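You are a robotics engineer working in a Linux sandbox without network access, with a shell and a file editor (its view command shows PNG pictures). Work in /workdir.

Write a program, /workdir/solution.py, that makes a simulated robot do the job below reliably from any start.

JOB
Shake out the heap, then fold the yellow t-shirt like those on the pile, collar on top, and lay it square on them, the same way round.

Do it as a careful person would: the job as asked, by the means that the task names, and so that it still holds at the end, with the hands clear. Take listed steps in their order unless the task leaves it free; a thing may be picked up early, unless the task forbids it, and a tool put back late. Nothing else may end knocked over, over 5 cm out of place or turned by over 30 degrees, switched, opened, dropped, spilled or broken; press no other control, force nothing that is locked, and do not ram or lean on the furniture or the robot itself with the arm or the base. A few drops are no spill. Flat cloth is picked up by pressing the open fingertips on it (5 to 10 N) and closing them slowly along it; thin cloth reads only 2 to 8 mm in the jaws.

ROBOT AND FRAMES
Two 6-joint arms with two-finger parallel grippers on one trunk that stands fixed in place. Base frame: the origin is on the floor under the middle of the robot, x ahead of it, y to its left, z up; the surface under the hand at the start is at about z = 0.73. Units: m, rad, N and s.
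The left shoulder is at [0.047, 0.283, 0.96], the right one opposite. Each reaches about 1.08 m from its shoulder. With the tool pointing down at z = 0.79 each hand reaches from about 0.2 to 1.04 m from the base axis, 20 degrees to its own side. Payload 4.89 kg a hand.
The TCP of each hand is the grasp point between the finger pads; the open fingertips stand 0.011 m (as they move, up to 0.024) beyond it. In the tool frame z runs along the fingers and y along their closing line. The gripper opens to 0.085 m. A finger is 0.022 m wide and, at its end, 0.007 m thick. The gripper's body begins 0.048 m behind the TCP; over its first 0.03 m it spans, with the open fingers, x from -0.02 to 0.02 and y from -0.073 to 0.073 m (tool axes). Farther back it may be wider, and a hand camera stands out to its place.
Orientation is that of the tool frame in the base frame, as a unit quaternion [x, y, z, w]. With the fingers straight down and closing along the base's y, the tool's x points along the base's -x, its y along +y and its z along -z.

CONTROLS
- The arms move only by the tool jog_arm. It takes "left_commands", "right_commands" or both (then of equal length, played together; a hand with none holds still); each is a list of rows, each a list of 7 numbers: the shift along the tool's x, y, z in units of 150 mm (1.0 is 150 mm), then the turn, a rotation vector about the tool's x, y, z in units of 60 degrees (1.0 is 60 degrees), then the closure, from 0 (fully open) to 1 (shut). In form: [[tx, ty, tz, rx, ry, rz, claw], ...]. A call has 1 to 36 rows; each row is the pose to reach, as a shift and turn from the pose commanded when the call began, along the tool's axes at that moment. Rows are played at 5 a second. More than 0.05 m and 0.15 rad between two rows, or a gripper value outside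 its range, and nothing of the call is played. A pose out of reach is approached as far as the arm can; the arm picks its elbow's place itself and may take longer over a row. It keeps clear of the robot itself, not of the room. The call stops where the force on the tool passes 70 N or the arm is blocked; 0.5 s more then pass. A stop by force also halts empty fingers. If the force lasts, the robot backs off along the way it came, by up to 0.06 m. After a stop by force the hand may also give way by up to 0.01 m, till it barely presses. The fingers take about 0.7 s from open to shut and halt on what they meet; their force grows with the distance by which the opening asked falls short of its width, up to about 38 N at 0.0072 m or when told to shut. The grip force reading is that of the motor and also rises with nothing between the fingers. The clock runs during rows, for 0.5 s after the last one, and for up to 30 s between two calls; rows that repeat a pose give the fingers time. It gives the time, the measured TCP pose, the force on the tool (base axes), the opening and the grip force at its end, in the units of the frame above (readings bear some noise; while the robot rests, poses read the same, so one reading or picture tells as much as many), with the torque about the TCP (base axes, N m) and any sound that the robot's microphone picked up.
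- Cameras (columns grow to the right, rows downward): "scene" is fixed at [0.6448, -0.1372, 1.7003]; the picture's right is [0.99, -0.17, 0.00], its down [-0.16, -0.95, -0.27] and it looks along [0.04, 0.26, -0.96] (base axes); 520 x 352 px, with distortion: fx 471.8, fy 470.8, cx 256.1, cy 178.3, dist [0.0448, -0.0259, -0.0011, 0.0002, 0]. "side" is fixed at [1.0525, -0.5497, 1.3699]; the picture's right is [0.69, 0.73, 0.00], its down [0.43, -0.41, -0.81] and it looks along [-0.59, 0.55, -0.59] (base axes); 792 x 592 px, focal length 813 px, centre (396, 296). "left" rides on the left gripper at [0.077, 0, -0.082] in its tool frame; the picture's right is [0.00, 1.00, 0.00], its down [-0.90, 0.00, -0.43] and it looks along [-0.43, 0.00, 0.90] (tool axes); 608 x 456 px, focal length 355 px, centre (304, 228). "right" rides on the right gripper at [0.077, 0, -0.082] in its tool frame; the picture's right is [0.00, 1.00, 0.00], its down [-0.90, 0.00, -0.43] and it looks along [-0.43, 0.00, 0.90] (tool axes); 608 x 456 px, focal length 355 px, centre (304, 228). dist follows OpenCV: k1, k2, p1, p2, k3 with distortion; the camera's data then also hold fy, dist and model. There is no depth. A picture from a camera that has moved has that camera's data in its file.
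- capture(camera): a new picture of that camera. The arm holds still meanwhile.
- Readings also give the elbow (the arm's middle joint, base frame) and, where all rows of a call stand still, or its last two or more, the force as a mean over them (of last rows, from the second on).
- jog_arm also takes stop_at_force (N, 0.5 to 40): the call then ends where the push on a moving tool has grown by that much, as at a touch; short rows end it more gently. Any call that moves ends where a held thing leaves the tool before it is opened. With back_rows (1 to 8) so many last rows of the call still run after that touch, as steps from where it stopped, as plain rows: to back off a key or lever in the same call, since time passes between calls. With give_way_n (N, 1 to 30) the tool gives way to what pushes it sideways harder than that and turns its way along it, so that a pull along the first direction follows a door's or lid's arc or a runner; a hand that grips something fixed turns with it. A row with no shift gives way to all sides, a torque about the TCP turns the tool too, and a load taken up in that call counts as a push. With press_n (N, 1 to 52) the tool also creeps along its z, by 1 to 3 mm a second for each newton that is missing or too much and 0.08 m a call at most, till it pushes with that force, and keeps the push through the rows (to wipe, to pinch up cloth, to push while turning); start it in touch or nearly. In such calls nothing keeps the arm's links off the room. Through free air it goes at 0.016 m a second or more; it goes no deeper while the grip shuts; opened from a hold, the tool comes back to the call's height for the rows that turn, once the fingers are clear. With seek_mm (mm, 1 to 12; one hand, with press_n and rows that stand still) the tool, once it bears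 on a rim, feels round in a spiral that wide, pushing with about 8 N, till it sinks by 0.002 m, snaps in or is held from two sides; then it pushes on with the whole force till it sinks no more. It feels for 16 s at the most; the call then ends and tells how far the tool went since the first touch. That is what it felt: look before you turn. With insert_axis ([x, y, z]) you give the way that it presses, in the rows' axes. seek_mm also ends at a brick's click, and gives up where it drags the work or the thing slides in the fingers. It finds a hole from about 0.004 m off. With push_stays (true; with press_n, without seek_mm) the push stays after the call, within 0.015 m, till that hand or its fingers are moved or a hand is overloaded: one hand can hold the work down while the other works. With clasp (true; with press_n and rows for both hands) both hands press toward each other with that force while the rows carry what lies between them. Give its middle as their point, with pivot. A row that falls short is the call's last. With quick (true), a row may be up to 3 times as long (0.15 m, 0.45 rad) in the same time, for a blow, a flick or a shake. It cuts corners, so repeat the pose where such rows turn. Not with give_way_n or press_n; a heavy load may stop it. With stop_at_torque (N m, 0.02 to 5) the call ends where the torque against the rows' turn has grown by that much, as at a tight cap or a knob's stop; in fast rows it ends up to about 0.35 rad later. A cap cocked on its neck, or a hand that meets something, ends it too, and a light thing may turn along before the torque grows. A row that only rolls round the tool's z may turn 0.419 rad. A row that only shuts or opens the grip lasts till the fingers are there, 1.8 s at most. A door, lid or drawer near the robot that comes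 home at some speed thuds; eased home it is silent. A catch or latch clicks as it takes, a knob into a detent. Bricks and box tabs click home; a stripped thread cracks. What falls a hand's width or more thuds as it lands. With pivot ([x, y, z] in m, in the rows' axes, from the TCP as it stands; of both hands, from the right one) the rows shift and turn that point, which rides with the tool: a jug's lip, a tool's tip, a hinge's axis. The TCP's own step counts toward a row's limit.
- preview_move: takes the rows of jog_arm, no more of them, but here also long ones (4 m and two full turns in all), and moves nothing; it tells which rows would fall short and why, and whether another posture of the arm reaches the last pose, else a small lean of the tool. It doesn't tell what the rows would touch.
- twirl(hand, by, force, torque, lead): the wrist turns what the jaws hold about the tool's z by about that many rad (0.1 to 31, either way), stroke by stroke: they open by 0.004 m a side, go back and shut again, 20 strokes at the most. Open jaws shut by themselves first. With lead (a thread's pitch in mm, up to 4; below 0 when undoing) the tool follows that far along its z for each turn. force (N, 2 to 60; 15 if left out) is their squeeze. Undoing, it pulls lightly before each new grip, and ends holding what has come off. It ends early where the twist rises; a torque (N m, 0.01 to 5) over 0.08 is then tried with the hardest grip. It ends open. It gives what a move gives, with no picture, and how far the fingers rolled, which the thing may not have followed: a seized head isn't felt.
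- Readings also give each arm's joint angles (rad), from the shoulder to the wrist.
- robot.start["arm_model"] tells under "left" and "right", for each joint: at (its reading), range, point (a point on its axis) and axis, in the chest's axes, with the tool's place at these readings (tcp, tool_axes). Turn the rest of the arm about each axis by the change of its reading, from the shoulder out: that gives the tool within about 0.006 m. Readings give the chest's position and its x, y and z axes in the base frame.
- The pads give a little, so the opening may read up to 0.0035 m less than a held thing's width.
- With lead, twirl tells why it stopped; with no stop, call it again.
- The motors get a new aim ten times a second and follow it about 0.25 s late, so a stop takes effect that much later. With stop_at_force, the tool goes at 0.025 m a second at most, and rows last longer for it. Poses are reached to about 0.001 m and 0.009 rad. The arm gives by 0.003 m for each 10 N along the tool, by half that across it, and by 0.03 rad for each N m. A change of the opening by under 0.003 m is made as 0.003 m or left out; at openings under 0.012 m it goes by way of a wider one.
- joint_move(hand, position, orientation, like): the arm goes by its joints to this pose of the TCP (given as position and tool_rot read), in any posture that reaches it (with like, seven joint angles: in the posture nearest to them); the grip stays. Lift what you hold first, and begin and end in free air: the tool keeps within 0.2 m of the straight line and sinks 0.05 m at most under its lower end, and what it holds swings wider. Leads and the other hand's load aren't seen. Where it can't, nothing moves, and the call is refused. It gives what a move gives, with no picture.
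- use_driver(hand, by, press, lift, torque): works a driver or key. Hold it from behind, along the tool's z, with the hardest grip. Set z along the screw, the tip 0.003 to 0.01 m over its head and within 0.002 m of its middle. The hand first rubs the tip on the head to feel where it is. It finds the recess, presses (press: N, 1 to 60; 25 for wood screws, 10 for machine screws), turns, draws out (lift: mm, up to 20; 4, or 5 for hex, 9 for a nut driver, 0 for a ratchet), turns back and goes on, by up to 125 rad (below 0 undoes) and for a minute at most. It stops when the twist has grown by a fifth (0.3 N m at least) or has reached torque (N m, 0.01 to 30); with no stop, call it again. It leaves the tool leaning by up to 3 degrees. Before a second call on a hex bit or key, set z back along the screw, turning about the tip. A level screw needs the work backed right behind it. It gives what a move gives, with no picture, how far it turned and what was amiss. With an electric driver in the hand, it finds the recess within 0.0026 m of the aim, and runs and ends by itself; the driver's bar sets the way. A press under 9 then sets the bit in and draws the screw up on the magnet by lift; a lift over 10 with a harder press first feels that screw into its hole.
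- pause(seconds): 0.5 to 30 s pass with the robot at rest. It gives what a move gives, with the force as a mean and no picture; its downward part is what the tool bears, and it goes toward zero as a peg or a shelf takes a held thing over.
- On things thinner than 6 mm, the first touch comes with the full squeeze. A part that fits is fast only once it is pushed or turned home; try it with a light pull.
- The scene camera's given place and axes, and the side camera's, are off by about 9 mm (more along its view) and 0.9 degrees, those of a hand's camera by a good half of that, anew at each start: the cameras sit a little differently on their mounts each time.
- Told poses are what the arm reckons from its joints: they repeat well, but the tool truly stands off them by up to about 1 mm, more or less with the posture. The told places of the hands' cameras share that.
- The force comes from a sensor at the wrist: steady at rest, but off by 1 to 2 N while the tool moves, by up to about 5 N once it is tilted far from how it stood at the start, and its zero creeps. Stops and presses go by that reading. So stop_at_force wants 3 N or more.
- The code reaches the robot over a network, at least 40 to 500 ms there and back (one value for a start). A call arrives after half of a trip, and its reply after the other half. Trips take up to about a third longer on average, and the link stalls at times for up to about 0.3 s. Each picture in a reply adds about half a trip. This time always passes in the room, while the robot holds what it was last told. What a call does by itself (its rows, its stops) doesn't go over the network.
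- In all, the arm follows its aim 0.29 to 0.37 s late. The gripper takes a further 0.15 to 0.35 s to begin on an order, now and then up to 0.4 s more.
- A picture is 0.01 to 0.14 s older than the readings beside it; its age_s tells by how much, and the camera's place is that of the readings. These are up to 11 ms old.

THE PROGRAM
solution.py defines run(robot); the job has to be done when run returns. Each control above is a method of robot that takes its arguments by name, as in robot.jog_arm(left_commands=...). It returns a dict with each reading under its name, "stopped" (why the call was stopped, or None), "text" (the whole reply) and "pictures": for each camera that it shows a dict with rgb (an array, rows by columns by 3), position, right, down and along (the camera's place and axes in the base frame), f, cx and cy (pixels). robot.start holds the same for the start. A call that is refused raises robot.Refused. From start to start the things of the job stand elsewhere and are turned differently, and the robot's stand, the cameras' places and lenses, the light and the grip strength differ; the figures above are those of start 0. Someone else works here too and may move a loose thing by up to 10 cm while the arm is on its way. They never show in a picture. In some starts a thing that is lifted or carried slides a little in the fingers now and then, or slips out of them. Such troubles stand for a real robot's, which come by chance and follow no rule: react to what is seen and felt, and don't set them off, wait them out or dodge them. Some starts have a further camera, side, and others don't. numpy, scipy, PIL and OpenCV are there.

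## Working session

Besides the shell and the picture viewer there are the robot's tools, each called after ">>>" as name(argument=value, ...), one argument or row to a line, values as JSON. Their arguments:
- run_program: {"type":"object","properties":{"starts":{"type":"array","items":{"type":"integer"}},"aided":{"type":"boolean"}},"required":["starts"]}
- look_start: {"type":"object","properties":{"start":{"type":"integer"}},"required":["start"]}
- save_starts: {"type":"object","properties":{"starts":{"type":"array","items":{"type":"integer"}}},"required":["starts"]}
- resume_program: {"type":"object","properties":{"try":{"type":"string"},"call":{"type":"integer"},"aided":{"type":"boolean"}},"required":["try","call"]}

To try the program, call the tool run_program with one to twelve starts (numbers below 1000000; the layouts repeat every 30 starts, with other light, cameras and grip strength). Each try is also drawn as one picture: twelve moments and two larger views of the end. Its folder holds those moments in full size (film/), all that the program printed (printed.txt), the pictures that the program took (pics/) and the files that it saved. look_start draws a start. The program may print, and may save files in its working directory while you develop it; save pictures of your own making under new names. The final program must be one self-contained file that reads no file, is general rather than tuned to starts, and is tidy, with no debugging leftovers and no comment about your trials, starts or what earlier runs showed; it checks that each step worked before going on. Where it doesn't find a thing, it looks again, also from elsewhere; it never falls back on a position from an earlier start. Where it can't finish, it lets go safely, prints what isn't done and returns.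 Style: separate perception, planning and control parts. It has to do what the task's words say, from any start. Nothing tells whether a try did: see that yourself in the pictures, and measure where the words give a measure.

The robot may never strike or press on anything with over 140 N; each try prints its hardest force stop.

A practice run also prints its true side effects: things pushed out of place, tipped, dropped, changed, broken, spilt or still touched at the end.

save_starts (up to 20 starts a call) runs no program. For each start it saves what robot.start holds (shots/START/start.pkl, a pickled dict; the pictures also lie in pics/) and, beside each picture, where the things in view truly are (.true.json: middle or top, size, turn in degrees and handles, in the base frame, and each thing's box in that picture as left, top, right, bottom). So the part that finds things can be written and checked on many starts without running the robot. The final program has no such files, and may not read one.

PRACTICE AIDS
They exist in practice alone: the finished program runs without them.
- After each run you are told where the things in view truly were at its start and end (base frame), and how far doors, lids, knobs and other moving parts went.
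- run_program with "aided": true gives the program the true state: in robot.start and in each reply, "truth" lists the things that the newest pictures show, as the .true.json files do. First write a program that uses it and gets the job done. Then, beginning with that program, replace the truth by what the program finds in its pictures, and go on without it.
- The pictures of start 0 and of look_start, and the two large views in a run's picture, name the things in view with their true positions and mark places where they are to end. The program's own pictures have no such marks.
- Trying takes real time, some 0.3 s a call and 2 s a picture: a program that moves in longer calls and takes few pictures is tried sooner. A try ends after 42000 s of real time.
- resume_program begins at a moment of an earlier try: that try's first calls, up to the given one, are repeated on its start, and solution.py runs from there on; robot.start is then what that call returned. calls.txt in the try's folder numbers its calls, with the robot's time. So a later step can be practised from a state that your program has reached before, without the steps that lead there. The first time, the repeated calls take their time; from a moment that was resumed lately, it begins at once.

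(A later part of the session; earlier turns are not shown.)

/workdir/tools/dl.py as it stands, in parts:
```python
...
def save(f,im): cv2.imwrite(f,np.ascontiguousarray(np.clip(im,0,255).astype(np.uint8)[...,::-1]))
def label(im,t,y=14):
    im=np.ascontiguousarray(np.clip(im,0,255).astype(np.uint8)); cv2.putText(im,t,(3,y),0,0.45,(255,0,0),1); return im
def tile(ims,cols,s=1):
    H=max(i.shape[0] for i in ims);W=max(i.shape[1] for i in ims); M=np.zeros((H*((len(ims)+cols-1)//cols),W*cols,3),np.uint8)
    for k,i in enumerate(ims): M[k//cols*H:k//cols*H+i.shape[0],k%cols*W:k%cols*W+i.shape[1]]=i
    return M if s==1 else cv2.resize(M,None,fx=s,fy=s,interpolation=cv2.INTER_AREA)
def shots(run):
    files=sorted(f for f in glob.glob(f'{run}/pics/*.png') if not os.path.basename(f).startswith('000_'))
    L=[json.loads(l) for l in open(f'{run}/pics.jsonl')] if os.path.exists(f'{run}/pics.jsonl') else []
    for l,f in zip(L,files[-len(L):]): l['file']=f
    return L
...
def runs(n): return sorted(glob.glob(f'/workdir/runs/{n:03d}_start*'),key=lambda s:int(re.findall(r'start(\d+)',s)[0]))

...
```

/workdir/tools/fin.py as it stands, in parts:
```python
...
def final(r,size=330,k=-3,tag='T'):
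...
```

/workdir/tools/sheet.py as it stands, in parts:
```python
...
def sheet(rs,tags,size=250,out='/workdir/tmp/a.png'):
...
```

>>> run_program(
  starts=[2,16,23,6,0,8,14,18,7,13,26,5],
  aided=true,
)

```text
start 2: the program ran to its end; ended at 175 s after 65 calls; force stops 0; side effects: none; picture: runs/014_start2/film.png
truly, at the start (base frame, m): yellow t-shirt middle [0.856, -0.179, 0.762], its own corners (two of the hem, then the upper outer ends) [[0.778, -0.191, 0.731], [0.849, -0.176, 0.731], [0.915, -0.273, 0.731], [0.794, -0.108, 0.731]], the middle of its top edge [0.942, -0.193, 0.735], 20% lying open; red tape gun middle [0.806, 0.274, 0.759], turned 10.0 degrees
truly, at the end (base frame, m): yellow t-shirt middle [0.721, -0.731, 0.796], its own corners (two of the hem, then the upper outer ends) [[0.811, -0.708, 0.793], [0.778, -0.789, 0.799], [0.75, -0.722, 0.784], [0.749, -0.767, 0.795]], the middle of its top edge [0.814, -0.765, 0.789], 25% lying open; folded yellow t-shirt middle [0.739, -0.722, 0.769], turned -111.0 degrees; folded yellow t-shirt middle [0.746, -0.718, 0.748], turned -113.0 degrees; pile board middle [0.745, -0.72, 0.734], turned -112.0 degrees; red tape gun middle [0.806, 0.274, 0.759], turned 10.0 degrees
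Not done: laying it square on the pile; a corner lies 0.057 m off the pile's.

start 16: the program ran to its end; ended at 181 s after 71 calls; force stops 0; side effects: none; picture: runs/014_start16/film.png
truly, at the start (base frame, m): yellow t-shirt middle [0.736, -0.216, 0.762], its own corners (two of the hem, then the upper outer ends) [[0.659, -0.199, 0.731], [0.731, -0.21, 0.731], [0.757, -0.324, 0.731], [0.704, -0.127, 0.731]], the middle of its top edge [0.811, -0.26, 0.735], 21% lying open; red tape gun middle [0.756, 0.224, 0.759], turned 10.0 degrees
truly, at the end (base frame, m): yellow t-shirt middle [0.671, -0.887, 0.795], its own corners (two of the hem, then the upper outer ends) [[0.735, -0.822, 0.799], [0.753, -0.898, 0.801], [0.694, -0.855, 0.79], [0.705, -0.892, 0.799]], the middle of its top edge [0.773, -0.875, 0.795], 27% lying open; red tape gun middle [0.756, 0.224, 0.759], turned 10.0 degrees
Not done: laying it square on the pile; the folded shirt is not to be seen.

start 23: the program ran to its end; ended at 214 s after 83 calls; force stops 0; side effects: none; picture: runs/014_start23/film.png
truly, at the start (base frame, m): yellow t-shirt middle [0.759, 0.259, 0.762], its own corners (two of the hem, then the upper outer ends) [[0.681, 0.267, 0.731], [0.753, 0.264, 0.731], [0.793, 0.153, 0.731], [0.718, 0.343, 0.731]], the middle of its top edge [0.838, 0.223, 0.735], 21% lying open; red tape gun middle [0.706, 0.674, 0.759], turned 10.0 degrees; folded yellow t-shirt middle [0.653, -0.401, 0.769], turned -92.0 degrees; folded yellow t-shirt middle [0.659, -0.395, 0.748], turned -94.0 degrees; pile board middle [0.658, -0.397, 0.734], turned -93.0 degrees
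truly, at the end (base frame, m): yellow t-shirt middle [0.65, -0.413, 0.799], its own corners (two of the hem, then the upper outer ends) [[0.73, -0.38, 0.794], [0.715, -0.44, 0.799], [0.653, -0.421, 0.799], [0.646, -0.442, 0.803]], the middle of its top edge [0.743, -0.44, 0.786], 22% lying open; folded yellow t-shirt middle [0.658, -0.401, 0.769], turned -93.0 degrees; folded yellow t-shirt middle [0.66, -0.395, 0.748], turned -95.0 degrees; pile board middle [0.658, -0.397, 0.734], turned -93.0 degrees
Looking again, as a hand has no cloth.
Looking again, as a hand has no cloth.
Looking again, as a hand has no cloth.
Not done: laying it square on the pile; a corner lies 0.040 m off the pile's.

start 6: the program ran to its end; ended at 186 s after 70 calls; force stops 0; side effects: none; picture: runs/014_start6/film.png
truly, at the start (base frame, m): yellow t-shirt middle [0.691, -0.089, 0.762], its own corners (two of the hem, then the upper outer ends) [[0.613, -0.102, 0.731], [0.684, -0.086, 0.731], [0.75, -0.183, 0.731], [0.629, -0.018, 0.731]], the middle of its top edge [0.776, -0.104, 0.735], 21% lying open; red tape gun middle [0.606, 0.374, 0.759], turned 10.0 degrees; folded yellow t-shirt middle [0.522, -0.766, 0.769], turned -115.0 degrees
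truly, at the end (base frame, m): yellow t-shirt middle [0.504, -0.766, 0.798], its own corners (two of the hem, then the upper outer ends) [[0.585, -0.755, 0.794], [0.555, -0.81, 0.794], [0.494, -0.789, 0.79], [0.496, -0.811, 0.803]], the middle of its top edge [0.592, -0.818, 0.782], 24% lying open; folded yellow t-shirt middle [0.522, -0.766, 0.769], turned -115.0 degrees; folded yellow t-shirt middle [0.53, -0.763, 0.748], turned -117.0 degrees; pile board middle [0.529, -0.764, 0.734], turned -116.0 degrees; red tape gun middle [0.606, 0.374, 0.759], turned 10.0 degrees
The shirt lies folded on the pile.

start 0: the program ran to its end; ended at 212 s after 65 calls; force stops 0; side effects: none; picture: runs/014_start0/film.png
truly, at the start (base frame, m): yellow t-shirt middle [0.791, -0.098, 0.762], its own corners (two of the hem, then the upper outer ends) [[0.716, -0.073, 0.731], [0.786, -0.092, 0.731], [0.801, -0.208, 0.731], [0.769, -0.006, 0.731]], the middle of its top edge [0.861, -0.15, 0.735], 20% lying open; red tape gun middle [0.756, 0.374, 0.759], turned 10.0 degrees
truly, at the end (base frame, m): yellow t-shirt middle [0.675, -0.769, 0.798], its own corners (two of the hem, then the upper outer ends) [[0.748, -0.718, 0.793], [0.736, -0.784, 0.795], [0.669, -0.74, 0.79], [0.69, -0.755, 0.81]], the middle of its top edge [0.774, -0.752, 0.782], 24% lying open; folded yellow t-shirt middle [0.685, -0.762, 0.769], turned -77.0 degrees; folded yellow t-shirt middle [0.689, -0.755, 0.748], turned -80.0 degrees; pile board middle [0.69, -0.756, 0.734], turned -79.0 degrees; red tape gun middle [0.756, 0.374, 0.759], turned 10.0 degrees
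Not done: laying it square on the pile; a corner lies 0.027 m off the pile's.

start 8: the program ran to its end; ended at 193 s after 69 calls; force stops 0; side effects: none; picture: runs/014_start8/film.png
truly, at the start (base frame, m): yellow t-shirt middle [0.763, 0.068, 0.762], its own corners (two of the hem, then the upper outer ends) [[0.685, 0.077, 0.731], [0.757, 0.073, 0.731], [0.796, -0.038, 0.731], [0.722, 0.153, 0.731]], the middle of its top edge [0.842, 0.032, 0.735], 20% lying open; red tape gun middle [0.706, 0.524, 0.759], turned 10.0 degrees
truly, at the end (base frame, m): yellow t-shirt middle [0.602, -0.592, 0.801], its own corners (two of the hem, then the upper outer ends) [[0.671, -0.58, 0.801], [0.663, -0.643, 0.8], [0.583, -0.604, 0.795], [0.603, -0.584, 0.815]], the middle of its top edge [0.686, -0.643, 0.791], 22% lying open; folded yellow t-shirt middle [0.609, -0.591, 0.769], turned -111.0 degrees; folded yellow t-shirt middle [0.616, -0.587, 0.748], turned -114.0 degrees; pile board middle [0.616, -0.589, 0.734], turned -113.0 degrees; red tape gun middle [0.706, 0.524, 0.759], turned 10.0 degrees
The shirt lies folded on the pile.

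start 14: the program ran to its end; ended at 180 s after 69 calls; force stops 0; side effects: none; picture: runs/014_start14/film.png
truly, at the start (base frame, m): yellow t-shirt middle [0.566, 0.056, 0.762], its own corners (two of the hem, then the upper outer ends) [[0.492, 0.085, 0.731], [0.561, 0.062, 0.731], [0.569, -0.054, 0.731], [0.548, 0.149, 0.731]], the middle of its top edge [0.632, 0.001, 0.735], 20% lying open; red tape gun middle [0.556, 0.524, 0.759], turned 10.0 degrees; folded yellow t-shirt middle [0.488, -0.506, 0.769], turned -76.0 degrees; folded yellow t-shirt middle [0.492, -0.499, 0.748], turned -79.0 degrees; pile board middle [0.492, -0.501, 0.734], turned -78.0 degrees
truly, at the end (base frame, m): yellow t-shirt middle [0.477, -0.514, 0.797], its own corners (two of the hem, then the upper outer ends) [[0.543, -0.443, 0.793], [0.545, -0.515, 0.796], [0.485, -0.518, 0.791], [0.472, -0.513, 0.807]], the middle of its top edge [0.574, -0.503, 0.788], 24% lying open; folded yellow t-shirt middle [0.488, -0.507, 0.769], turned -76.0 degrees; folded yellow t-shirt middle [0.492, -0.499, 0.748], turned -79.0 degrees; pile board middle [0.492, -0.501, 0.734], turned -78.0 degrees; red tape gun middle [0.556, 0.524, 0.759], turned 10.0 degrees
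The shirt lies folded on the pile.

start 18: the program ran to its end; ended at 124 s after 48 calls; force stops 0; side effects: none; picture: runs/014_start18/film.png
truly, at the start (base frame, m): yellow t-shirt middle [0.702, -0.226, 0.762], its own corners (two of the hem, then the upper outer ends) [[0.623, -0.227, 0.731], [0.696, -0.221, 0.731], [0.748, -0.326, 0.731], [0.651, -0.146, 0.731]], the middle of its top edge [0.785, -0.251, 0.735], 21% lying open; red tape gun middle [0.656, 0.224, 0.759], turned 10.0 degrees; folded yellow t-shirt middle [0.594, -0.812, 0.769], turned -104.0 degrees; folded yellow t-shirt middle [0.6, -0.807, 0.748], turned -106.0 degrees
truly, at the end (base frame, m): yellow t-shirt middle [0.546, -0.335, 0.738], its own corners (two of the hem, then the upper outer ends) [[0.577, -0.118, 0.751], [0.624, -0.135, 0.757], [0.502, -0.422, 0.763], [0.571, -0.432, 0.74]], the middle of its top edge [0.489, -0.524, 0.732], 51% lying open; folded yellow t-shirt middle [0.594, -0.812, 0.769], turned -104.0 degrees; folded yellow t-shirt middle [0.6, -0.807, 0.748], turned -106.0 degrees; pile board middle [0.6, -0.809, 0.734], turned -105.0 degrees
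Not done: folding the shirt, laying it square on the pile; an arm does not get where it should.

start 7: the program ran to its end; ended at 226 s after 83 calls; force stops 0; side effects: none; picture: runs/014_start7/film.png
truly, at the start (base frame, m): yellow t-shirt middle [0.754, 0.187, 0.762], its own corners (two of the hem, then the upper outer ends) [[0.676, 0.172, 0.731], [0.746, 0.19, 0.731], [0.816, 0.096, 0.731], [0.689, 0.256, 0.731]], the middle of its top edge [0.84, 0.176, 0.735], 20% lying open; red tape gun middle [0.706, 0.674, 0.759], turned 10.0 degrees
truly, at the end (base frame, m): yellow t-shirt middle [0.636, -0.386, 0.797], its own corners (two of the hem, then the upper outer ends) [[0.703, -0.366, 0.803], [0.683, -0.44, 0.795], [0.684, -0.343, 0.791], [0.653, -0.375, 0.805]], the middle of its top edge [0.733, -0.407, 0.782], 23% lying open; folded yellow t-shirt middle [0.634, -0.365, 0.769], turned -103.0 degrees; folded yellow t-shirt middle [0.642, -0.36, 0.748], turned -107.0 degrees; pile board middle [0.639, -0.361, 0.734], turned -105.0 degrees
Looking again, as a hand has no cloth.
Looking again, as a hand has no cloth.
Looking again, as a hand has no cloth.
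Not done: laying it square on the pile; a corner lies 0.052 m off the pile's.

start 13: the program ran to its end; ended at 168 s after 69 calls; force stops 0; side effects: none; picture: runs/014_start13/film.png
truly, at the start (base frame, m): yellow t-shirt middle [0.613, -0.012, 0.762], its own corners (two of the hem, then the upper outer ends) [[0.535, 0.0, 0.731], [0.607, -0.007, 0.731], [0.641, -0.119, 0.731], [0.575, 0.074, 0.731]], the middle of its top edge [0.69, -0.052, 0.735], 20% lying open; red tape gun middle [0.606, 0.474, 0.759], turned 10.0 degrees
truly, at the end (base frame, m): yellow t-shirt middle [0.525, -0.537, 0.796], its own corners (two of the hem, then the upper outer ends) [[0.552, -0.466, 0.802], [0.585, -0.55, 0.798], [0.536, -0.6, 0.795], [0.534, -0.502, 0.79]], the middle of its top edge [0.627, -0.502, 0.781], 28% lying open; folded yellow t-shirt middle [0.532, -0.526, 0.769], turned -61.0 degrees; folded yellow t-shirt middle [0.534, -0.517, 0.748], turned -63.0 degrees; pile board middle [0.535, -0.519, 0.734], turned -62.0 degrees; red tape gun middle [0.606, 0.474, 0.759], turned 10.0 degrees
The shirt lies folded on the pile.

start 26: the program ran to its end; ended at 174 s after 69 calls; force stops 0; side effects: none; picture: runs/014_start26/film.png
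truly, at the start (base frame, m): yellow t-shirt middle [0.611, -0.135, 0.762], its own corners (two of the hem, then the upper outer ends) [[0.538, -0.166, 0.731], [0.603, -0.134, 0.731], [0.69, -0.211, 0.731], [0.533, -0.081, 0.731]], the middle of its top edge [0.697, -0.128, 0.735], 21% lying open; red tape gun middle [0.656, 0.324, 0.759], turned 10.0 degrees
truly, at the end (base frame, m): yellow t-shirt middle [0.604, -0.796, 0.798], its own corners (two of the hem, then the upper outer ends) [[0.704, -0.801, 0.788], [0.648, -0.847, 0.8], [0.598, -0.811, 0.801], [0.638, -0.779, 0.802]], the middle of its top edge [0.69, -0.84, 0.785], 24% lying open; folded yellow t-shirt middle [0.612, -0.782, 0.769], turned -103.0 degrees; folded yellow t-shirt middle [0.619, -0.778, 0.748], turned -106.0 degrees; pile board middle [0.618, -0.779, 0.734], turned -104.0 degrees; red tape gun middle [0.656, 0.324, 0.759], turned 10.0 degrees
The shirt lies folded on the pile.

start 5: the program ran to its end; ended at 186 s after 69 calls; force stops 0; side effects: none; picture: runs/014_start5/film.png
truly, at the start (base frame, m): yellow t-shirt middle [0.833, -0.199, 0.762], its own corners (two of the hem, then the upper outer ends) [[0.755, -0.213, 0.731], [0.826, -0.196, 0.731], [0.893, -0.292, 0.731], [0.77, -0.129, 0.731]], the middle of its top edge [0.919, -0.212, 0.735], 21% lying open; red tape gun middle [0.806, 0.274, 0.759], turned 10.0 degrees
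truly, at the end (base frame, m): yellow t-shirt middle [0.732, -0.738, 0.796], its own corners (two of the hem, then the upper outer ends) [[0.806, -0.654, 0.793], [0.815, -0.75, 0.796], [0.738, -0.707, 0.787], [0.746, -0.714, 0.806]], the middle of its top edge [0.835, -0.725, 0.796], 27% lying open; folded yellow t-shirt middle [0.744, -0.731, 0.769], turned -72.0 degrees; folded yellow t-shirt middle [0.747, -0.723, 0.748], turned -74.0 degrees; pile board middle [0.747, -0.724, 0.734], turned -73.0 degrees; red tape gun middle [0.806, 0.274, 0.759], turned 10.0 degrees
The shirt lies folded on the pile.
```

```bash
cd /workdir && cat tools/dl.py tools/sheet.py tools/fin.py && ls runs/014_start2 runs/014_start2/pics | head -60
```

```text
import sys, json, glob, pickle, os, re
sys.path.insert(0,'/workdir/tools')
for m in sorted(glob.glob('/workdir/src/[a-f]_*.py')): exec(open(m).read())

def loadpic(f):
    p=json.load(open(f.replace('.png','.json')))
    for k in ('position','right','down','along','dist'):
        if k in p: p[k]=np.array(p[k],float)
    p['rgb']=cv2.imread(f)[...,::-1].copy()
    return p
def save(f,im): cv2.imwrite(f,np.ascontiguousarray(np.clip(im,0,255).astype(np.uint8)[...,::-1]))
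def label(im,t,y=14):
    im=np.ascontiguousarray(np.clip(im,0,255).astype(np.uint8)); cv2.putText(im,t,(3,y),0,0.45,(255,0,0),1); return im
def tile(ims,cols,s=1):
    H=max(i.shape[0] for i in ims);W=max(i.shape[1] for i in ims); M=np.zeros((H*((len(ims)+cols-1)//cols),W*cols,3),np.uint8)
    for k,i in enumerate(ims): M[k//cols*H:k//cols*H+i.shape[0],k%cols*W:k%cols*W+i.shape[1]]=i
    return M if s==1 else cv2.resize(M,None,fx=s,fy=s,interpolation=cv2.INTER_AREA)
def shots(run):
    files=sorted(f for f in glob.glob(f'{run}/pics/*.png') if not os.path.basename(f).startswith('000_'))
    L=[json.loads(l) for l in open(f'{run}/pics.jsonl')] if os.path.exists(f'{run}/pics.jsonl') else []
    for l,f in zip(L,files[-len(L):]): l['file']=f
    return L
def shirt(l): return ([t for t in l['truth'] or [] if t['name'].startswith('yellow')]+[None])[0]
def up(im): return np.ascontiguousarray(np.clip(im,0,255).astype(np.uint8)[::-1,::-1])
def px(ch,xy):
    c=2*ch.middle-ch.cell_of(np.asarray(xy,float)[...,:2]); return np.round(c[...,::-1]).astype(int)
def dot(im,ch,xy,col=(255,0,0),r=2): cv2.circle(im,tuple(int(v) for v in px(ch,xy)),r,col,-1)
def poly(im,ch,pts,col=(255,0,0),closed=True): cv2.polylines(im,[px(ch,pts).astype(np.int32)],closed,col,1)
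def runs(n): return sorted(glob.glob(f'/workdir/runs/{n:03d}_start*'),key=lambda s:int(re.findall(r'start(\d+)',s)[0]))

def pic(l):
    p=loadpic(l['file'])
    if l.get('tcp'): p['tool']=(np.array(l['tcp']),Rotation.from_quat(l['rot']).as_matrix())
    p['opening']=l.get('opening',0.085)
    return p
def ground(v,px,h):
    r=v.ray(px); return v.position[:2]+r[:2]*(TABLE+h-v.position[2])/r[2]
exec(open('/workdir/tools/dl.py').read())
def mount_of(r):
    for l in open(r+'/log.txt'):
        if l.startswith('pile ') or l.startswith('mount '): return np.array(json.loads(l[l.rindex('['):]))
    return np.zeros(6)
def cut(l,m,half,size,h=0.006):
    v=View(pic(l),m); c=ground(v,vec(304,135),h); b=blob_near([v],c,h,0.36)
    c=c if b is None else (b.rim.min(0)+b.rim.max(0))/2
    ch=Chart(c,half,2*half/size); return up(v.flat(v.rgb,ch,h))[:size,:size]
def sheet(rs,tags,size=250,out='/workdir/tmp/a.png'):
    ims=[]
    for r in rs:
        L=shots(r); m=mount_of(r)
        for t,half in tags:
            k=0
            if isinstance(t,tuple): t,k=t
            l=[x for x in L if x['tag']==t and x['cam']=='right']
            ims.append(label(cut(l[k],m,half,size,0.055 if t.startswith('T') else 0.006),r.split('start')[1]+' '+t) if len(l)>(k if k>=0 else -k-1) else np.zeros((size,size,3),np.uint8))
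    return ims
exec(open('/workdir/tools/sheet.py').read())
def pile_of(r):
    l=[l for l in open(r+'/log.txt') if l.startswith('pile ')][-1]
    c=json.loads(l[l.index('['):l.index(']')+1]); t=l[l.index(']')+1:].split()
    return Box(vec(*c),direction(float(t[0])),(float(t[1]),float(t[2])),float(t[3]))
def final(r,size=330,k=-3,tag='T'):
    L=[x for x in shots(r) if x['tag']==tag and x['cam']=='right']
    if len(L)<abs(k): return np.zeros((size,size,3),np.uint8)
    P=pile_of(r); v=View(pic(L[k]),mount_of(r)); ch=Chart(P.centre,0.17,0.34/size,P.axis)
    im=up(v.flat(v.rgb,ch,0.058))[:size,:size].copy()
    B=Box(P.at(0.003),P.axis,(0.224,0.182))
    poly(im,ch,B.corners(),(255,0,0)); poly(im,ch,B.corners(0.025),(0,0,255))
    return label(im,r.split('start')[1]+' top %.3f'%shirt(L[k])['top_z'] if shirt(L[k]) else r.split('start')[1])
runs/014_start2:
calls.txt
film
film.png
log.txt
pics
pics.jsonl
printed.txt
solution.py

runs/014_start2/pics:
000_left.json
000_left.png
000_right.json
000_right.png
000_scene.json
000_scene.png
000_side.json
000_side.png
002_right.json
002_right.png
005_right.json
005_right.png
007_right.json
007_right.png
010_right.json
010_right.png
012_right.json
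012_right.png
015_right.json
015_right.png
017_right.json
017_right.png
019_right.json
019_right.png
022_right.json
022_right.png
031_right.json
031_right.png
033_right.json
033_right.png
041_right.json
041_right.png
043_right.json
043_right.png
049_right.json
049_right.png
052_right.json
052_right.png
057_right.json
057_right.png
060_right.json
060_right.png
066_right.json
066_right.png
068_right.json
068_right.png
071_right.json
071_right.png
073_right.json
```

```bash
cd /workdir && cut -c1-260 runs/014_start2/log.txt
```

```text
variant {'DRAG': 0.09}
#1 t=3.1 survey 12 rows 8s l[0.5, 0.6, 0.28, -0.6, 0.106, -0.003] f[0.0, -0.0, -0.0] o0.0496 r[0.48, -0.6, 0.499, -0.0, -0.048, 0.004] f[0.0, 0.0, -0.0] o0.0853
#2 PIC 1 survey {"lies_open": 0.2, "top_z": 0.841}
#3 t=6.4 survey 12 rows 9s l[0.5, 0.6, 0.28, -0.6, 0.103, 0.0] f[0.0, 0.0, -0.0] o0.0496 r[0.734, -0.723, 0.349, -1.298, -0.05, -0.003] f[-0.0, -0.0, -0.0] o0.0853
#4 PIC 2 survey {"lies_open": 0.2, "top_z": 0.841}
#5 t=9.4 survey 10 rows 9s l[0.5, 0.6, 0.28, -0.6, 0.103, 0.0] f[0.0, 0.0, 0.0] o0.0496 r[0.657, -0.781, 0.187, -0.305, 0.497, -0.001] f[2.0, -0.0, -0.0] o0.0853
#6 PIC 3 survey {"lies_open": 0.2, "top_z": 0.841}
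#7 t=13.1 survey 10 rows 11s l[0.5, 0.599, 0.28, -0.6, 0.103, 0.0] f[0.0, 1.0, -0.0] o0.0496 r[0.783, -0.614, 0.165, 0.301, -0.399, -0.001] f[-0.0, 0.0, -1.0] o0.0853
#8 PIC 4 survey {"lies_open": 0.2, "top_z": 0.841}
#9 t=17.2 survey 12 rows 13s l[0.5, 0.6, 0.28, -0.598, 0.103, 0.0] f[1.0, 0.0, 0.0] o0.0496 r[0.841, -0.655, 0.357, 1.57, -0.105, -0.003] f[0.0, 1.0, -0.0] o0.0853
#10 PIC 5 survey {"lies_open": 0.2, "top_z": 0.841}
pile [0.7361, -0.7189] -0.3650 0.2142 0.1765 0.0420 [-0.0014, -0.0001, -0.0064, -0.0015, 0.0017, -0.0053]
#11 t=21.9 survey 18 rows 14s l[0.5, 0.6, 0.28, -0.598, 0.103, 0.0] f[0.0, 0.0, -0.0] o0.0496 r[0.5, -0.08, 0.5, -0.002, -0.048, -0.002] f[-0.0, 1.0, -0.0] o0.0853
#12 PIC 6 survey {"lies_open": 0.2, "top_z": 0.841}
table 0.445 -0.015 [0.525, -0.285] [0.715, -0.065] 1.3963 0.08 0.0688
#13 t=25.2 heap 12 rows 12s l[0.5, 0.322, 0.28, -0.6, 0.102, 0.002] f[0.0, 0.0, 0.0] o0.0496 r[0.862, -0.261, 0.311, 0.393, 0.052, 0.004] f[-0.0, -0.0, -0.0] o0.0853
#14 PIC 7 heap {"lies_open": 0.2, "top_z": 0.841}
#15 t=26.9 heap 4 rows 6s l[0.5, 0.323, 0.28, -0.6, 0.103, 0.0] f[1.0, 1.0, 0.0] o0.0496 r[0.828, -0.143, 0.317, 0.399, -0.002, -0.002] f[1.0, 0.0, 0.0] o0.0853
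#16 PIC 8 heap {"lies_open": 0.2, "top_z": 0.841}
#17 t=31.2 S1 14 rows 13s l[0.789, -0.109, 0.17, -0.946, 0.301, -0.002] f[1.0, 1.0, 0.0] o0.0437 r[0.916, -0.268, 0.169, 1.669, 0.3, -0.002] f[-0.0, -1.0, 0.0] o0.0418
#18 PIC 9 S1 {"lies_open": 0.2, "top_z": 0.841}
shift 0.0063
#19 t=38.7 S1 8 rows 460s l[0.789, -0.109, 0.002, -0.945, 0.301, 0.003] f[2.0, 2.0, 5.0] o0.0040 r[0.916, -0.269, 0.002, 1.667, 0.296, 0.0] f[-1.0, -0.0, 7.0] o0.0047
#20 t=43.6 S1 18 rows 372s l[0.825, -0.097, 0.37, -1.569, 0.749, -0.002] f[1.0, 2.0, -0.0] o0.0040 r[0.824, -0.474, 0.37, 1.571, 0.599, 0.004] f[-0.0, -1.0, -1.0] o0.0031
#21 t=45.6 S1 6 rows 112s l[0.825, -0.097, 0.37, -1.569, 0.749, -0.002] f[1.0, 2.0, -0.0] o0.0040 r[0.825, -0.473, 0.37, 1.569, 0.598, 0.002] f[-0.0, -1.0, -1.0] o0.0031
#22 t=50.5 S1 19 rows 182s l[0.525, -0.08, 0.097, -1.567, 0.602, 0.003] f[0.0, 2.0, -0.0] o0.0301 r[0.525, -0.491, 0.097, 1.566, 0.6, -0.001] f[-0.0, -1.0, -1.0] o0.0301
#23 t=54.0 S1 14 rows 10s l[0.5, 0.3, 0.28, -0.6, 0.103, -0.002] f[1.0, 0.0, -0.0] o0.0487 r[0.662, -0.285, 0.443, -0.004, -0.152, -0.006] f[-1.0, 0.0, -1.0] o0.0853
#24 PIC 10 S1 {"lies_open": 0.62, "top_z": 0.773}
#25 t=58.5 S2 14 rows 11s l[0.747, -0.101, 0.074, -1.515, 0.304, -0.003] f[0.0, 2.0, 0.0] o0.0397 r[0.764, -0.396, 0.074, -1.514, -0.298, 0.003] f[-0.0, -0.0, 0.0] o0.0400
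#26 PIC 11 S2 {"lies_open": 0.62, "top_z": 0.773}
shift 0.004
#27 t=65.5 S2 6 rows 264s l[0.749, -0.101, 0.003, -1.516, 0.304, 0.003] f[-1.0, 2.0, 6.0] o0.0037 r[0.766, -0.396, 0.003, -1.515, -0.295, 0.008] f[0.0, -1.0, 8.0] o0.0037
#28 t=74.3 S2 36 rows 440s l[0.522, -0.306, 0.211, -0.171, 0.298, -0.404] f[2.0, 2.0, 0.0] o0.0037 r[0.813, -0.357, 0.21, -0.176, -0.15, 0.148] f[-0.0, 0.0, -0.0] o0.0037
#29 t=79.0 S2 13 rows 159s l[0.557, -0.063, 0.094, -0.173, 0.298, -0.002] f[1.0, -0.0, -0.0] o0.0304 r[0.866, -0.117, 0.095, -0.178, -0.002, -0.0] f[-0.0, 0.0, -0.0] o0.0304
#30 t=83.0 S2 16 rows 12s l[0.5, 0.3, 0.28, -0.6, 0.105, -0.001] f[1.0, -0.0, -0.0] o0.0505 r[0.68, -0.277, 0.548, 1.571, -0.15, 0.0] f[1.0, 0.0, -0.0] o0.0853
#31 PIC 12 S2 {"lies_open": 0.92, "top_z": 0.767}
shirt [0.6784, -0.2794] -1.7381 0.4045 0.3140 0.0000 0.1357 2 [0.155, 0.159, 0.162, 0.224, 0.169]
#32 t=87.7 F1 14 rows 15s l[0.566, -0.07, 0.074, -1.737, -0.152, 0.0] f[-0.0, -1.0, 1.0] o0.0304 r[0.444, -0.321, 0.074, 1.403, -0.299, 0.001] f[0.0, 1.0, 0.0] o0.0304
#33 PIC 13 F1 {"lies_open": 0.92, "top_z": 0.767}
shift 0.004
#34 t=94.8 F1 6 rows 268s l[0.568, -0.071, 0.002, -1.733, -0.143, 0.008] f[2.0, -1.0, 9.0] o0.0040 r[0.446, -0.321, 0.002, 1.402, -0.298, -0.011] f[2.0, -1.0, 8.0] o0.0028
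#35 t=100.1 F1 20 rows 210s l[0.603, -0.082, 0.091, -1.736, 0.151, -0.7] f[-2.0, -0.0, 2.0] o0.0223 r[0.638, -0.347, 0.094, 1.401, -0.3, 0.701] f[-0.0, 0.0, -2.0] o0.0217
#36 t=103.7 F1 14 rows 12s l[0.5, 0.3, 0.279, -0.6, 0.104, -0.004] f[0.0, 0.0, 0.0] o0.0484 r[0.647, -0.274, 0.444, 0.002, -0.15, 0.004] f[-0.0, 0.0, -1.0] o0.0853
#37 PIC 14 F1 {"lies_open": 0.73, "top_z": 0.765}
shirt [0.6041, -0.259] -1.6781 0.4045 0.3140 0.0000 0.1071 0 [0.084, 0.088, 0.094, 0.099, 0.102]
shirt [0.6041, -0.259] -1.6781 0.4045 0.3140 0.0000 0.1071 2 [0.156, 0.158, 0.16, 0.242, 0.183]
#38 t=107.5 F2 14 rows 9s l[0.769, -0.09, 0.074, -1.673, -0.15, -0.002] f[0.0, -1.0, 1.0] o0.0304 r[0.825, -0.381, 0.075, 1.46, -0.149, -0.004] f[0.0, 1.0, -0.0] o0.0301
#39 PIC 15 F2 {"lies_open": 0.73, "top_z": 0.765}
shift 0.0028
#40 t=110.3 F2 6 rows 70s l[0.769, -0.09, 0.003, -1.683, -0.147, 0.0] f[-2.0, -0.0, 8.0] o0.0037 r[0.826, -0.381, 0.003, 1.457, -0.146, -0.001] f[-2.0, 1.0, 6.0] o0.0025
#41 t=115.0 F2 16 rows 192s l[0.651, -0.083, 0.091, -1.683, -0.152, 0.696] f[2.0, -2.0, -0.0] o0.0223 r[0.535, -0.343, 0.094, 1.466, -0.15, -0.699] f[1.0, -1.0, 0.0] o0.0223
#42 t=118.5 F2 14 rows 11s l[0.5, 0.3, 0.279, -0.6, 0.102, -0.004] f[0.0, 0.0, -0.0] o0.0496 r[0.611, -0.259, 0.365, 0.002, -0.15, -0.002] f[-0.0, 0.0, -1.0] o0.0853
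#43 PIC 16 F2 {"lies_open": 0.5, "top_z": 0.765}
shirt [0.6099, -0.2564] -1.6647 0.4045 0.3140 0.0000 0.0737 0 [0.089, 0.089, 0.087, 0.085, 0.083]
strip [0.6077, -0.249] -1.7032 0.4187 0.1816 0.0000 0.9152
#44 t=124.0 X 18 rows 19s l[0.512, -0.411, 0.075, -0.134, 0.451, -0.002] f[2.0, 0.0, -0.0] o0.0369 r[0.657, -0.439, 0.074, -0.132, -0.296, 0.003] f[-0.0, -0.0, -1.0] o0.0347
#45 PIC 17 X {"lies_open": 0.5, "top_z": 0.765}
shift 0.004
#46 t=131.2 X 6 rows 355s r[0.659, -0.438, 0.004, -0.129, -0.296, -0.001] f[-1.0, 2.0, 11.0] o0.0028 l[0.512, -0.41, 0.004, -0.131, 0.453, 0.001] f[1.0, 1.0, 7.0] o0.0053
#47 t=137.3 X 24 rows 271s r[0.714, -0.014, 0.088, -0.133, -0.151, -0.209] f[-0.0, 0.0, -1.0] o0.0223 l[0.566, -0.002, 0.087, -0.133, 0.453, -0.21] f[2.0, 1.0, -1.0] o0.0223
#48 t=140.4 X 12 rows 29s l[0.5, 0.38, 0.28, -0.598, 0.102, -0.004] f[1.0, 0.0, -0.0] o0.0505 r[0.637, -0.12, 0.326, -0.004, -0.15, 0.002] f[-0.0, 0.0, -1.0] o0.0853
#49 PIC 18 X {"lies_open": 0.26, "top_z": 0.774}
#50 t=144.5 P 16 rows 13s l[0.5, 0.3, 0.279, -0.6, 0.097, -0.001] f[0.0, 1.0, 0.0] o0.0505 r[0.747, -0.719, 0.327, -0.004, -0.15, 0.004] f[-1.0, 0.0, -0.0] o0.0853
#51 PIC 19 P {"lies_open": 0.26, "top_z": 0.774}
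#52 t=148.6 K 16 rows 14s l[0.5, 0.366, 0.279, -0.597, 0.097, -0.002] f[1.0, -0.0, -0.0] o0.0505 r[0.637, -0.134, 0.325, -0.004, -0.15, -0.002] f[-0.0, -0.0, -1.0] o0.0853
#53 PIC 20 K {"lies_open": 0.26, "top_z": 0.774}
packet [0.6245, -0.1311] 1.4054 0.2085 0.1833 0.0000 [-0.0165, -0.0063] 0.9128
tow -1 [0.83, 0.7, 0.39, -0.43, -0.38, -0.34, -0.32, -0.57, -0.7, -0.7, -0.7, -0.7, -0.7] 0.0253 0.1833
#54 t=152.3 T 10 rows 10s l[0.5, 0.366, 0.279, -0.6, 0.097, -0.001] f[1.0, 0.0, -0.0] o0.0505 r[0.688, -0.234, 0.077, -1.028, -0.155, -0.002] f[-0.0, -0.0, -1.0] o0.0592
#55 PIC 21 T {"lies_open": 0.26, "top_z": 0.774}
shift 0.0059
#56 t=156.8 T 6 rows 135s r[0.688, -0.235, 0.005, -1.029, -0.149, -0.006] f[-4.0, -3.0, 10.0] o0.0047
#57 t=162.7 T 26 rows 221s r[0.888, -0.628, 0.083, -1.461, -0.749, 0.573] f[0.0, -2.0, -1.0] o0.0043
#58 PIC 22 T {"lies_open": 0.19, "top_z": 0.869}
bearing None
#59 t=164.6 T 5 rows 63s r[0.818, -0.718, 0.102, -1.868, -0.751, 0.456] f[1.0, -2.0, -0.0] o0.0043
#60 PIC 23 T {"lies_open": 0.18, "top_z": 0.887}
bearing None
#61 t=166.2 T 4 rows 75s r[0.739, -0.763, 0.101, -2.204, -0.75, 0.242] f[1.0, -1.0, -1.0] o0.0043
#62 PIC 24 T {"lies_open": 0.21, "top_z": 0.884}
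bearing None
#63 t=169.7 T 10 rows 115s r[0.6, -0.799, 0.151, -2.612, -0.749, 0.002] f[1.0, -1.0, -0.0] o0.0353
#64 t=174.9 L 22 rows 12s l[0.5, 0.3, 0.28, -0.6, 0.097, -0.001] f[0.0, 1.0, -0.0] o0.0505 r[0.743, -0.72, 0.365, -0.002, -0.154, 0.002] f[-0.0, 0.0, -1.0] o0.0853
#65 PIC 25 L {"lies_open": 0.25, "top_z": 0.827}
laid [0.7154, -0.7341] -0.0615 0.2085 0.1833 0.0000 [-0.0139, -0.0217] 0.3034 0.057
tow 1 [0.06, 0.7, 0.7, 0.7] 0.1265 0.5545
tow -1 [0.01, -0.7, -0.7, -0.7] 0.0572 0.282
```

```bash
cd /workdir && cat > tmp/v1.py <<'E'
exec(open('/workdir/tools/fin.py').read())
ims=[]
for r in runs(14):
    ims+= [final(r,330,0,'L')]
save('/workdir/tmp/a.png',tile(ims,4))
E
python3 tmp/v1.py; grep -H "^bearing\|^laid\|^variant" runs/014_start*/log.txt | sed 's/runs.014_//; s/.log.txt//' | cut -c1-150
```

```text
start0:variant {'DRAG': 0.13, 'CROSS_SKEW': 0.3, 'CORRECT_OVER': 0.004}
start0:bearing None
start0:bearing None
start0:bearing None
start0:laid [0.6801, -0.7715] 0.3620 0.2069 0.1736 0.0000 [-0.0045, -0.011] 0.1416 0.0265
start13:variant {'DRAG': 0.05, 'CORRECT_OVER': 0.004}
start13:bearing None
start13:bearing None
start13:bearing None
start13:laid [0.5305, -0.54] 0.5656 0.2201 0.1852 0.0000 [-0.0054, -0.0149] 0.0546 0.021
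start14:variant {'DRAG': 0.05}
start14:bearing None
start14:bearing None
start14:bearing 0.0913
start14:laid [0.475, -0.5159] 0.2660 0.2063 0.1720 0.0000 [-0.0112, -0.0084] 0.0308 0.0139
start16:variant {'DRAG': 0.05, 'CROSS_SKEW': 0.3}
start16:bearing None
start16:bearing None
start16:bearing None
start18:variant {'DRAG': 0.09, 'TOW_CLEARANCE': 0.08}
start2:variant {'DRAG': 0.09}
start2:bearing None
start2:bearing None
start2:bearing None
start2:laid [0.7154, -0.7341] -0.0615 0.2085 0.1833 0.0000 [-0.0139, -0.0217] 0.3034 0.057
start23:variant {'DRAG': 0.09}
start23:bearing None
start23:bearing None
start23:bearing -0.2481
start23:laid [0.6375, -0.4228] -0.1474 0.2094 0.1706 0.0000 [-0.0105, -0.0238] -0.101 0.0348
start23:laid [0.639, -0.4221] -0.1754 0.2094 0.1706 0.0000 [-0.009, -0.023] -0.129 0.0372
start23:laid [0.6409, -0.4218] -0.2221 0.2094 0.1706 0.0000 [-0.0072, -0.0226] -0.1757 0.0422
start23:laid [0.642, -0.4209] -0.2101 0.2094 0.1706 0.0000 [-0.0062, -0.0216] -0.1637 0.0398
start26:variant {'DRAG': 0.13}
start26:bearing None
start26:bearing None
start26:bearing None
start26:laid [0.6034, -0.8005] -0.2341 0.2093 0.1692 0.0000 [-0.0017, -0.0206] -0.0025 0.0208
start5:variant {'DRAG': 0.09, 'CROSS_SKEW': 0.3}
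start5:bearing None
start5:bearing None
start5:bearing None
start5:laid [0.7339, -0.7477] 0.4184 0.2093 0.1922 0.0000 [-0.0128, -0.0136] 0.0988 0.0244
start6:variant {'DRAG': 0.13, 'TOW_CLEARANCE': 0.08}
start6:bearing None
start6:bearing None
start6:bearing None
start6:laid [0.4997, -0.7692] -0.4567 0.2155 0.1713 0.0000 [-0.0155, -0.015] -0.0168 0.017
start7:variant {'DRAG': 0.09, 'CROSS_SKEW': 0.3}
start7:bearing None
start7:bearing None
start7:bearing None
start7:laid [0.6344, -0.3868] -0.0377 0.2146 0.1744 0.0000 [0.0104, -0.0246] 0.2195 0.0501
start7:laid [0.6328, -0.3881] -0.0597 0.2146 0.1744 0.0000 [0.0092, -0.0262] 0.1976 0.049
start7:laid [0.6338, -0.3881] -0.0526 0.2146 0.1744 0.0000 [0.0101, -0.026] 0.2047 0.0496
start7:laid [0.6341, -0.3883] -0.0331 0.2146 0.1744 0.0000 [0.0104, -0.0262] 0.2241 0.0522
start8:variant {'DRAG': 0.09, 'CORRECT_OVER': 0.004}
start8:bearing None
start8:bearing None
start8:bearing -0.1513
start8:laid [0.6025, -0.591] -0.4180 0.2108 0.1774 0.0000 [-0.0038, -0.0045] -0.0392 0.0087Traceback (most recent call last):
  File "/workdir/tmp/v1.py", line 4, in <module>
    ims+= [final(r,330,0,'L')]
           ~~~~~^^^^^^^^^^^^^
  File "<string>", line 9, in final
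IndexError: list index out of range
```

View /workdir/tmp/a.png

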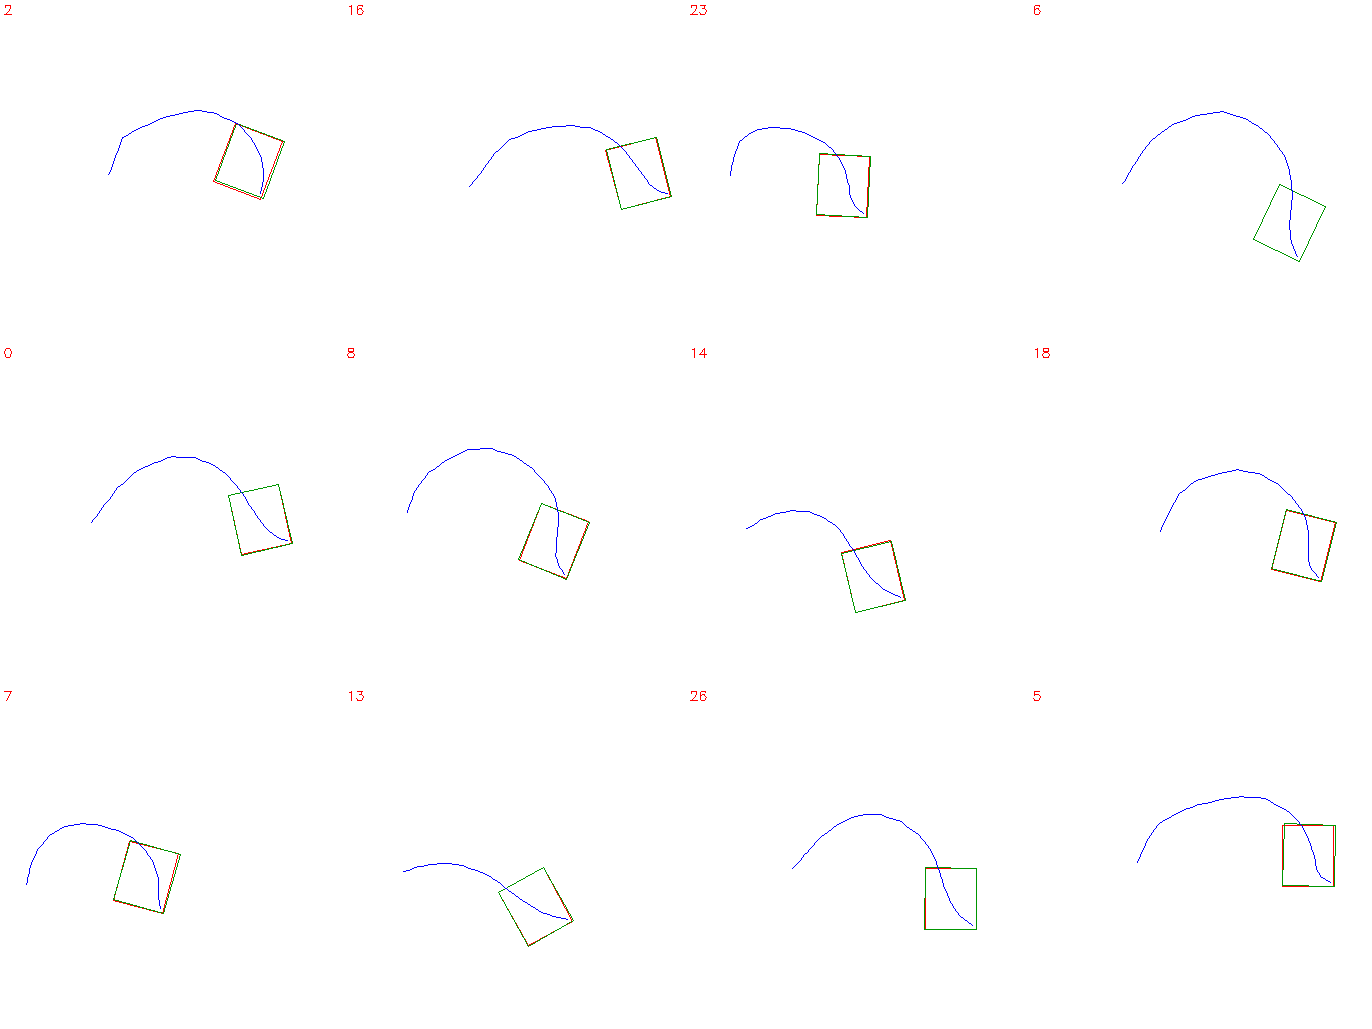

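```bash
cd /workdir && sed -i 's/if len(L)<abs(k): return/if len(L)<max(1,abs(k)): return/' tools/fin.py && python3 tmp/v1.py
```

```text
(no output)
```

View /workdir/tmp/a.png

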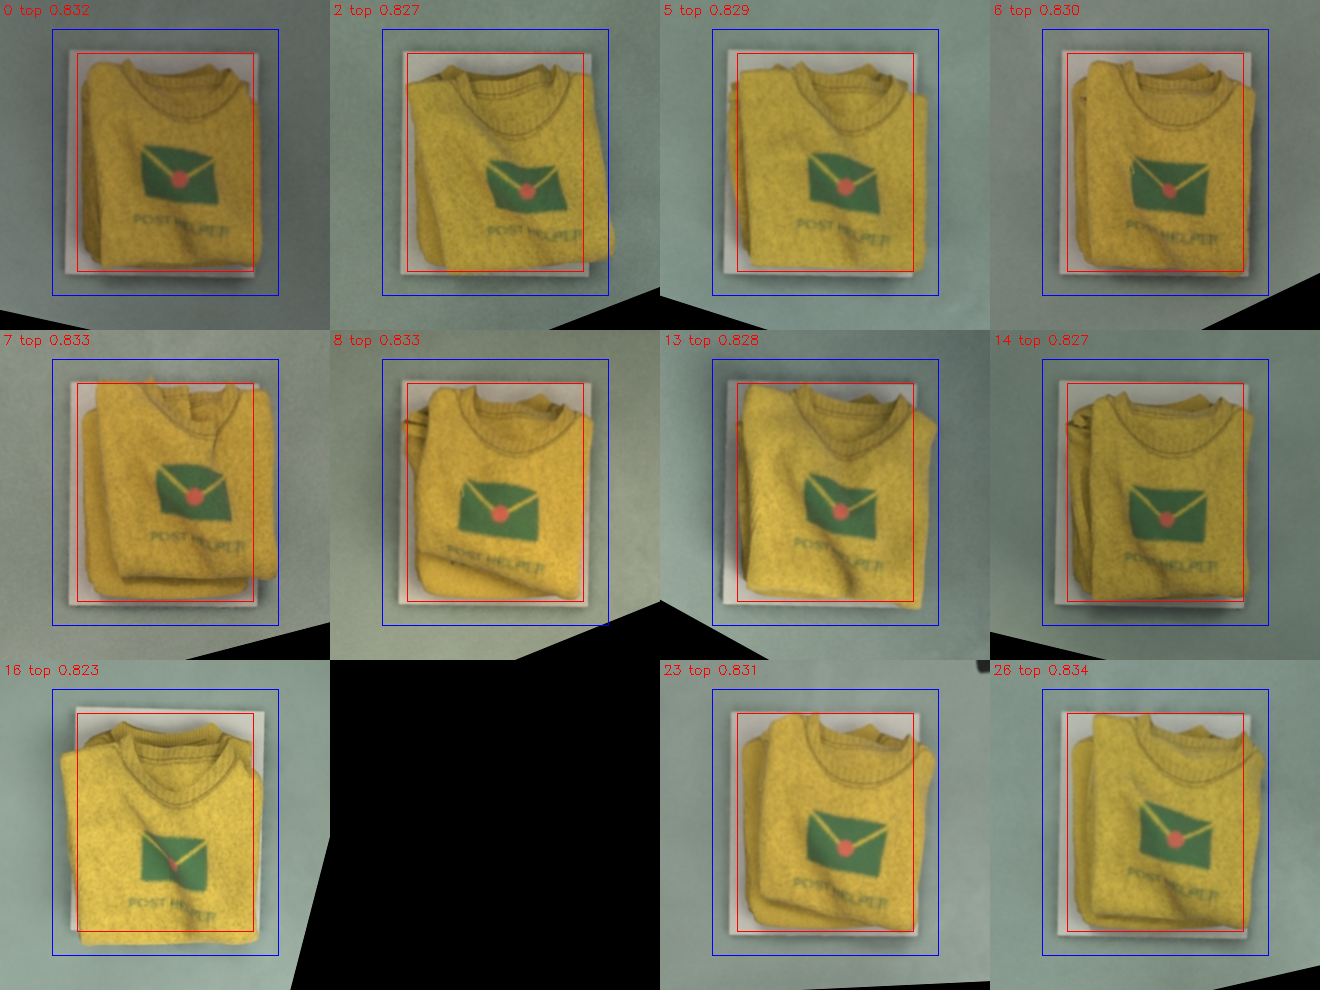

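```bash
cd /workdir && cat > tmp/v2.py <<'E'
exec(open('/workdir/tools/fin.py').read())
R=runs(14)
ims=sheet(R[:6],[(('S2',-1),.26),(('F1',-1),.26),(('F2',-1),.24),(('X',-1),.16),],300)
save('/workdir/tmp/a.png',tile(ims,4))
ims=sheet(R[6:],[(('S2',-1),.26),(('F1',-1),.26),(('F2',-1),.24),(('X',-1),.16),],300)
save('/workdir/tmp/b.png',tile(ims,4))
ims=[]
for r in R[:5]:
    L=[x for x in shots(r) if x['tag']=='T'][:4]
    ims+=[label(pic(l)['rgb'],r.split('start')[1]) for l in L]
save('/workdir/tmp/c.png',tile(ims,4,0.6))
E
python3 tmp/v2.py; grep -H "^table" runs/014_start*/log.txt | sed 's/runs.014_//; s/.log.txt//'
```

```text
start0:table 0.4 0.085 [0.48, -0.185] [0.7, 0.005] 1.3963 0.08 0.13
start13:table 0.3 0.185 [0.42, -0.085] [0.57, 0.105] 1.5708 0.0 0.05
start14:table 0.3 0.23 [0.42, -0.04] [0.57, 0.1] 1.5708 0.0 0.05
start16:table 0.4 -0.06 [0.48, -0.33] [0.71, -0.13] 1.2217 0.08 0.05
start18:table 0.295 -0.07 [0.42, -0.34] [0.605, -0.13] 1.309 0.0 0.0846
start2:table 0.445 -0.015 [0.525, -0.285] [0.715, -0.065] 1.3963 0.08 0.0688
start23:table 0.34 0.375 [0.42, 0.0] [0.59, 0.155] 1.5708 0.0 0.0406
start26:table 0.3 0.04 [0.42, -0.23] [0.62, -0.03] 1.309 0.0 0.13
start5:table 0.445 -0.015 [0.525, -0.285] [0.715, -0.065] 1.3963 0.08 0.0688
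start6:table 0.3 0.085 [0.42, -0.185] [0.63, 0.005] 1.309 0.0 0.13
start7:table 0.345 0.38 [0.425, 0.0433] [0.595, 0.22] 1.5708 0.08 0.0417
start8:table 0.345 0.23 [0.425, -0.04] [0.615, 0.09] 1.5708 0.0 0.09
```

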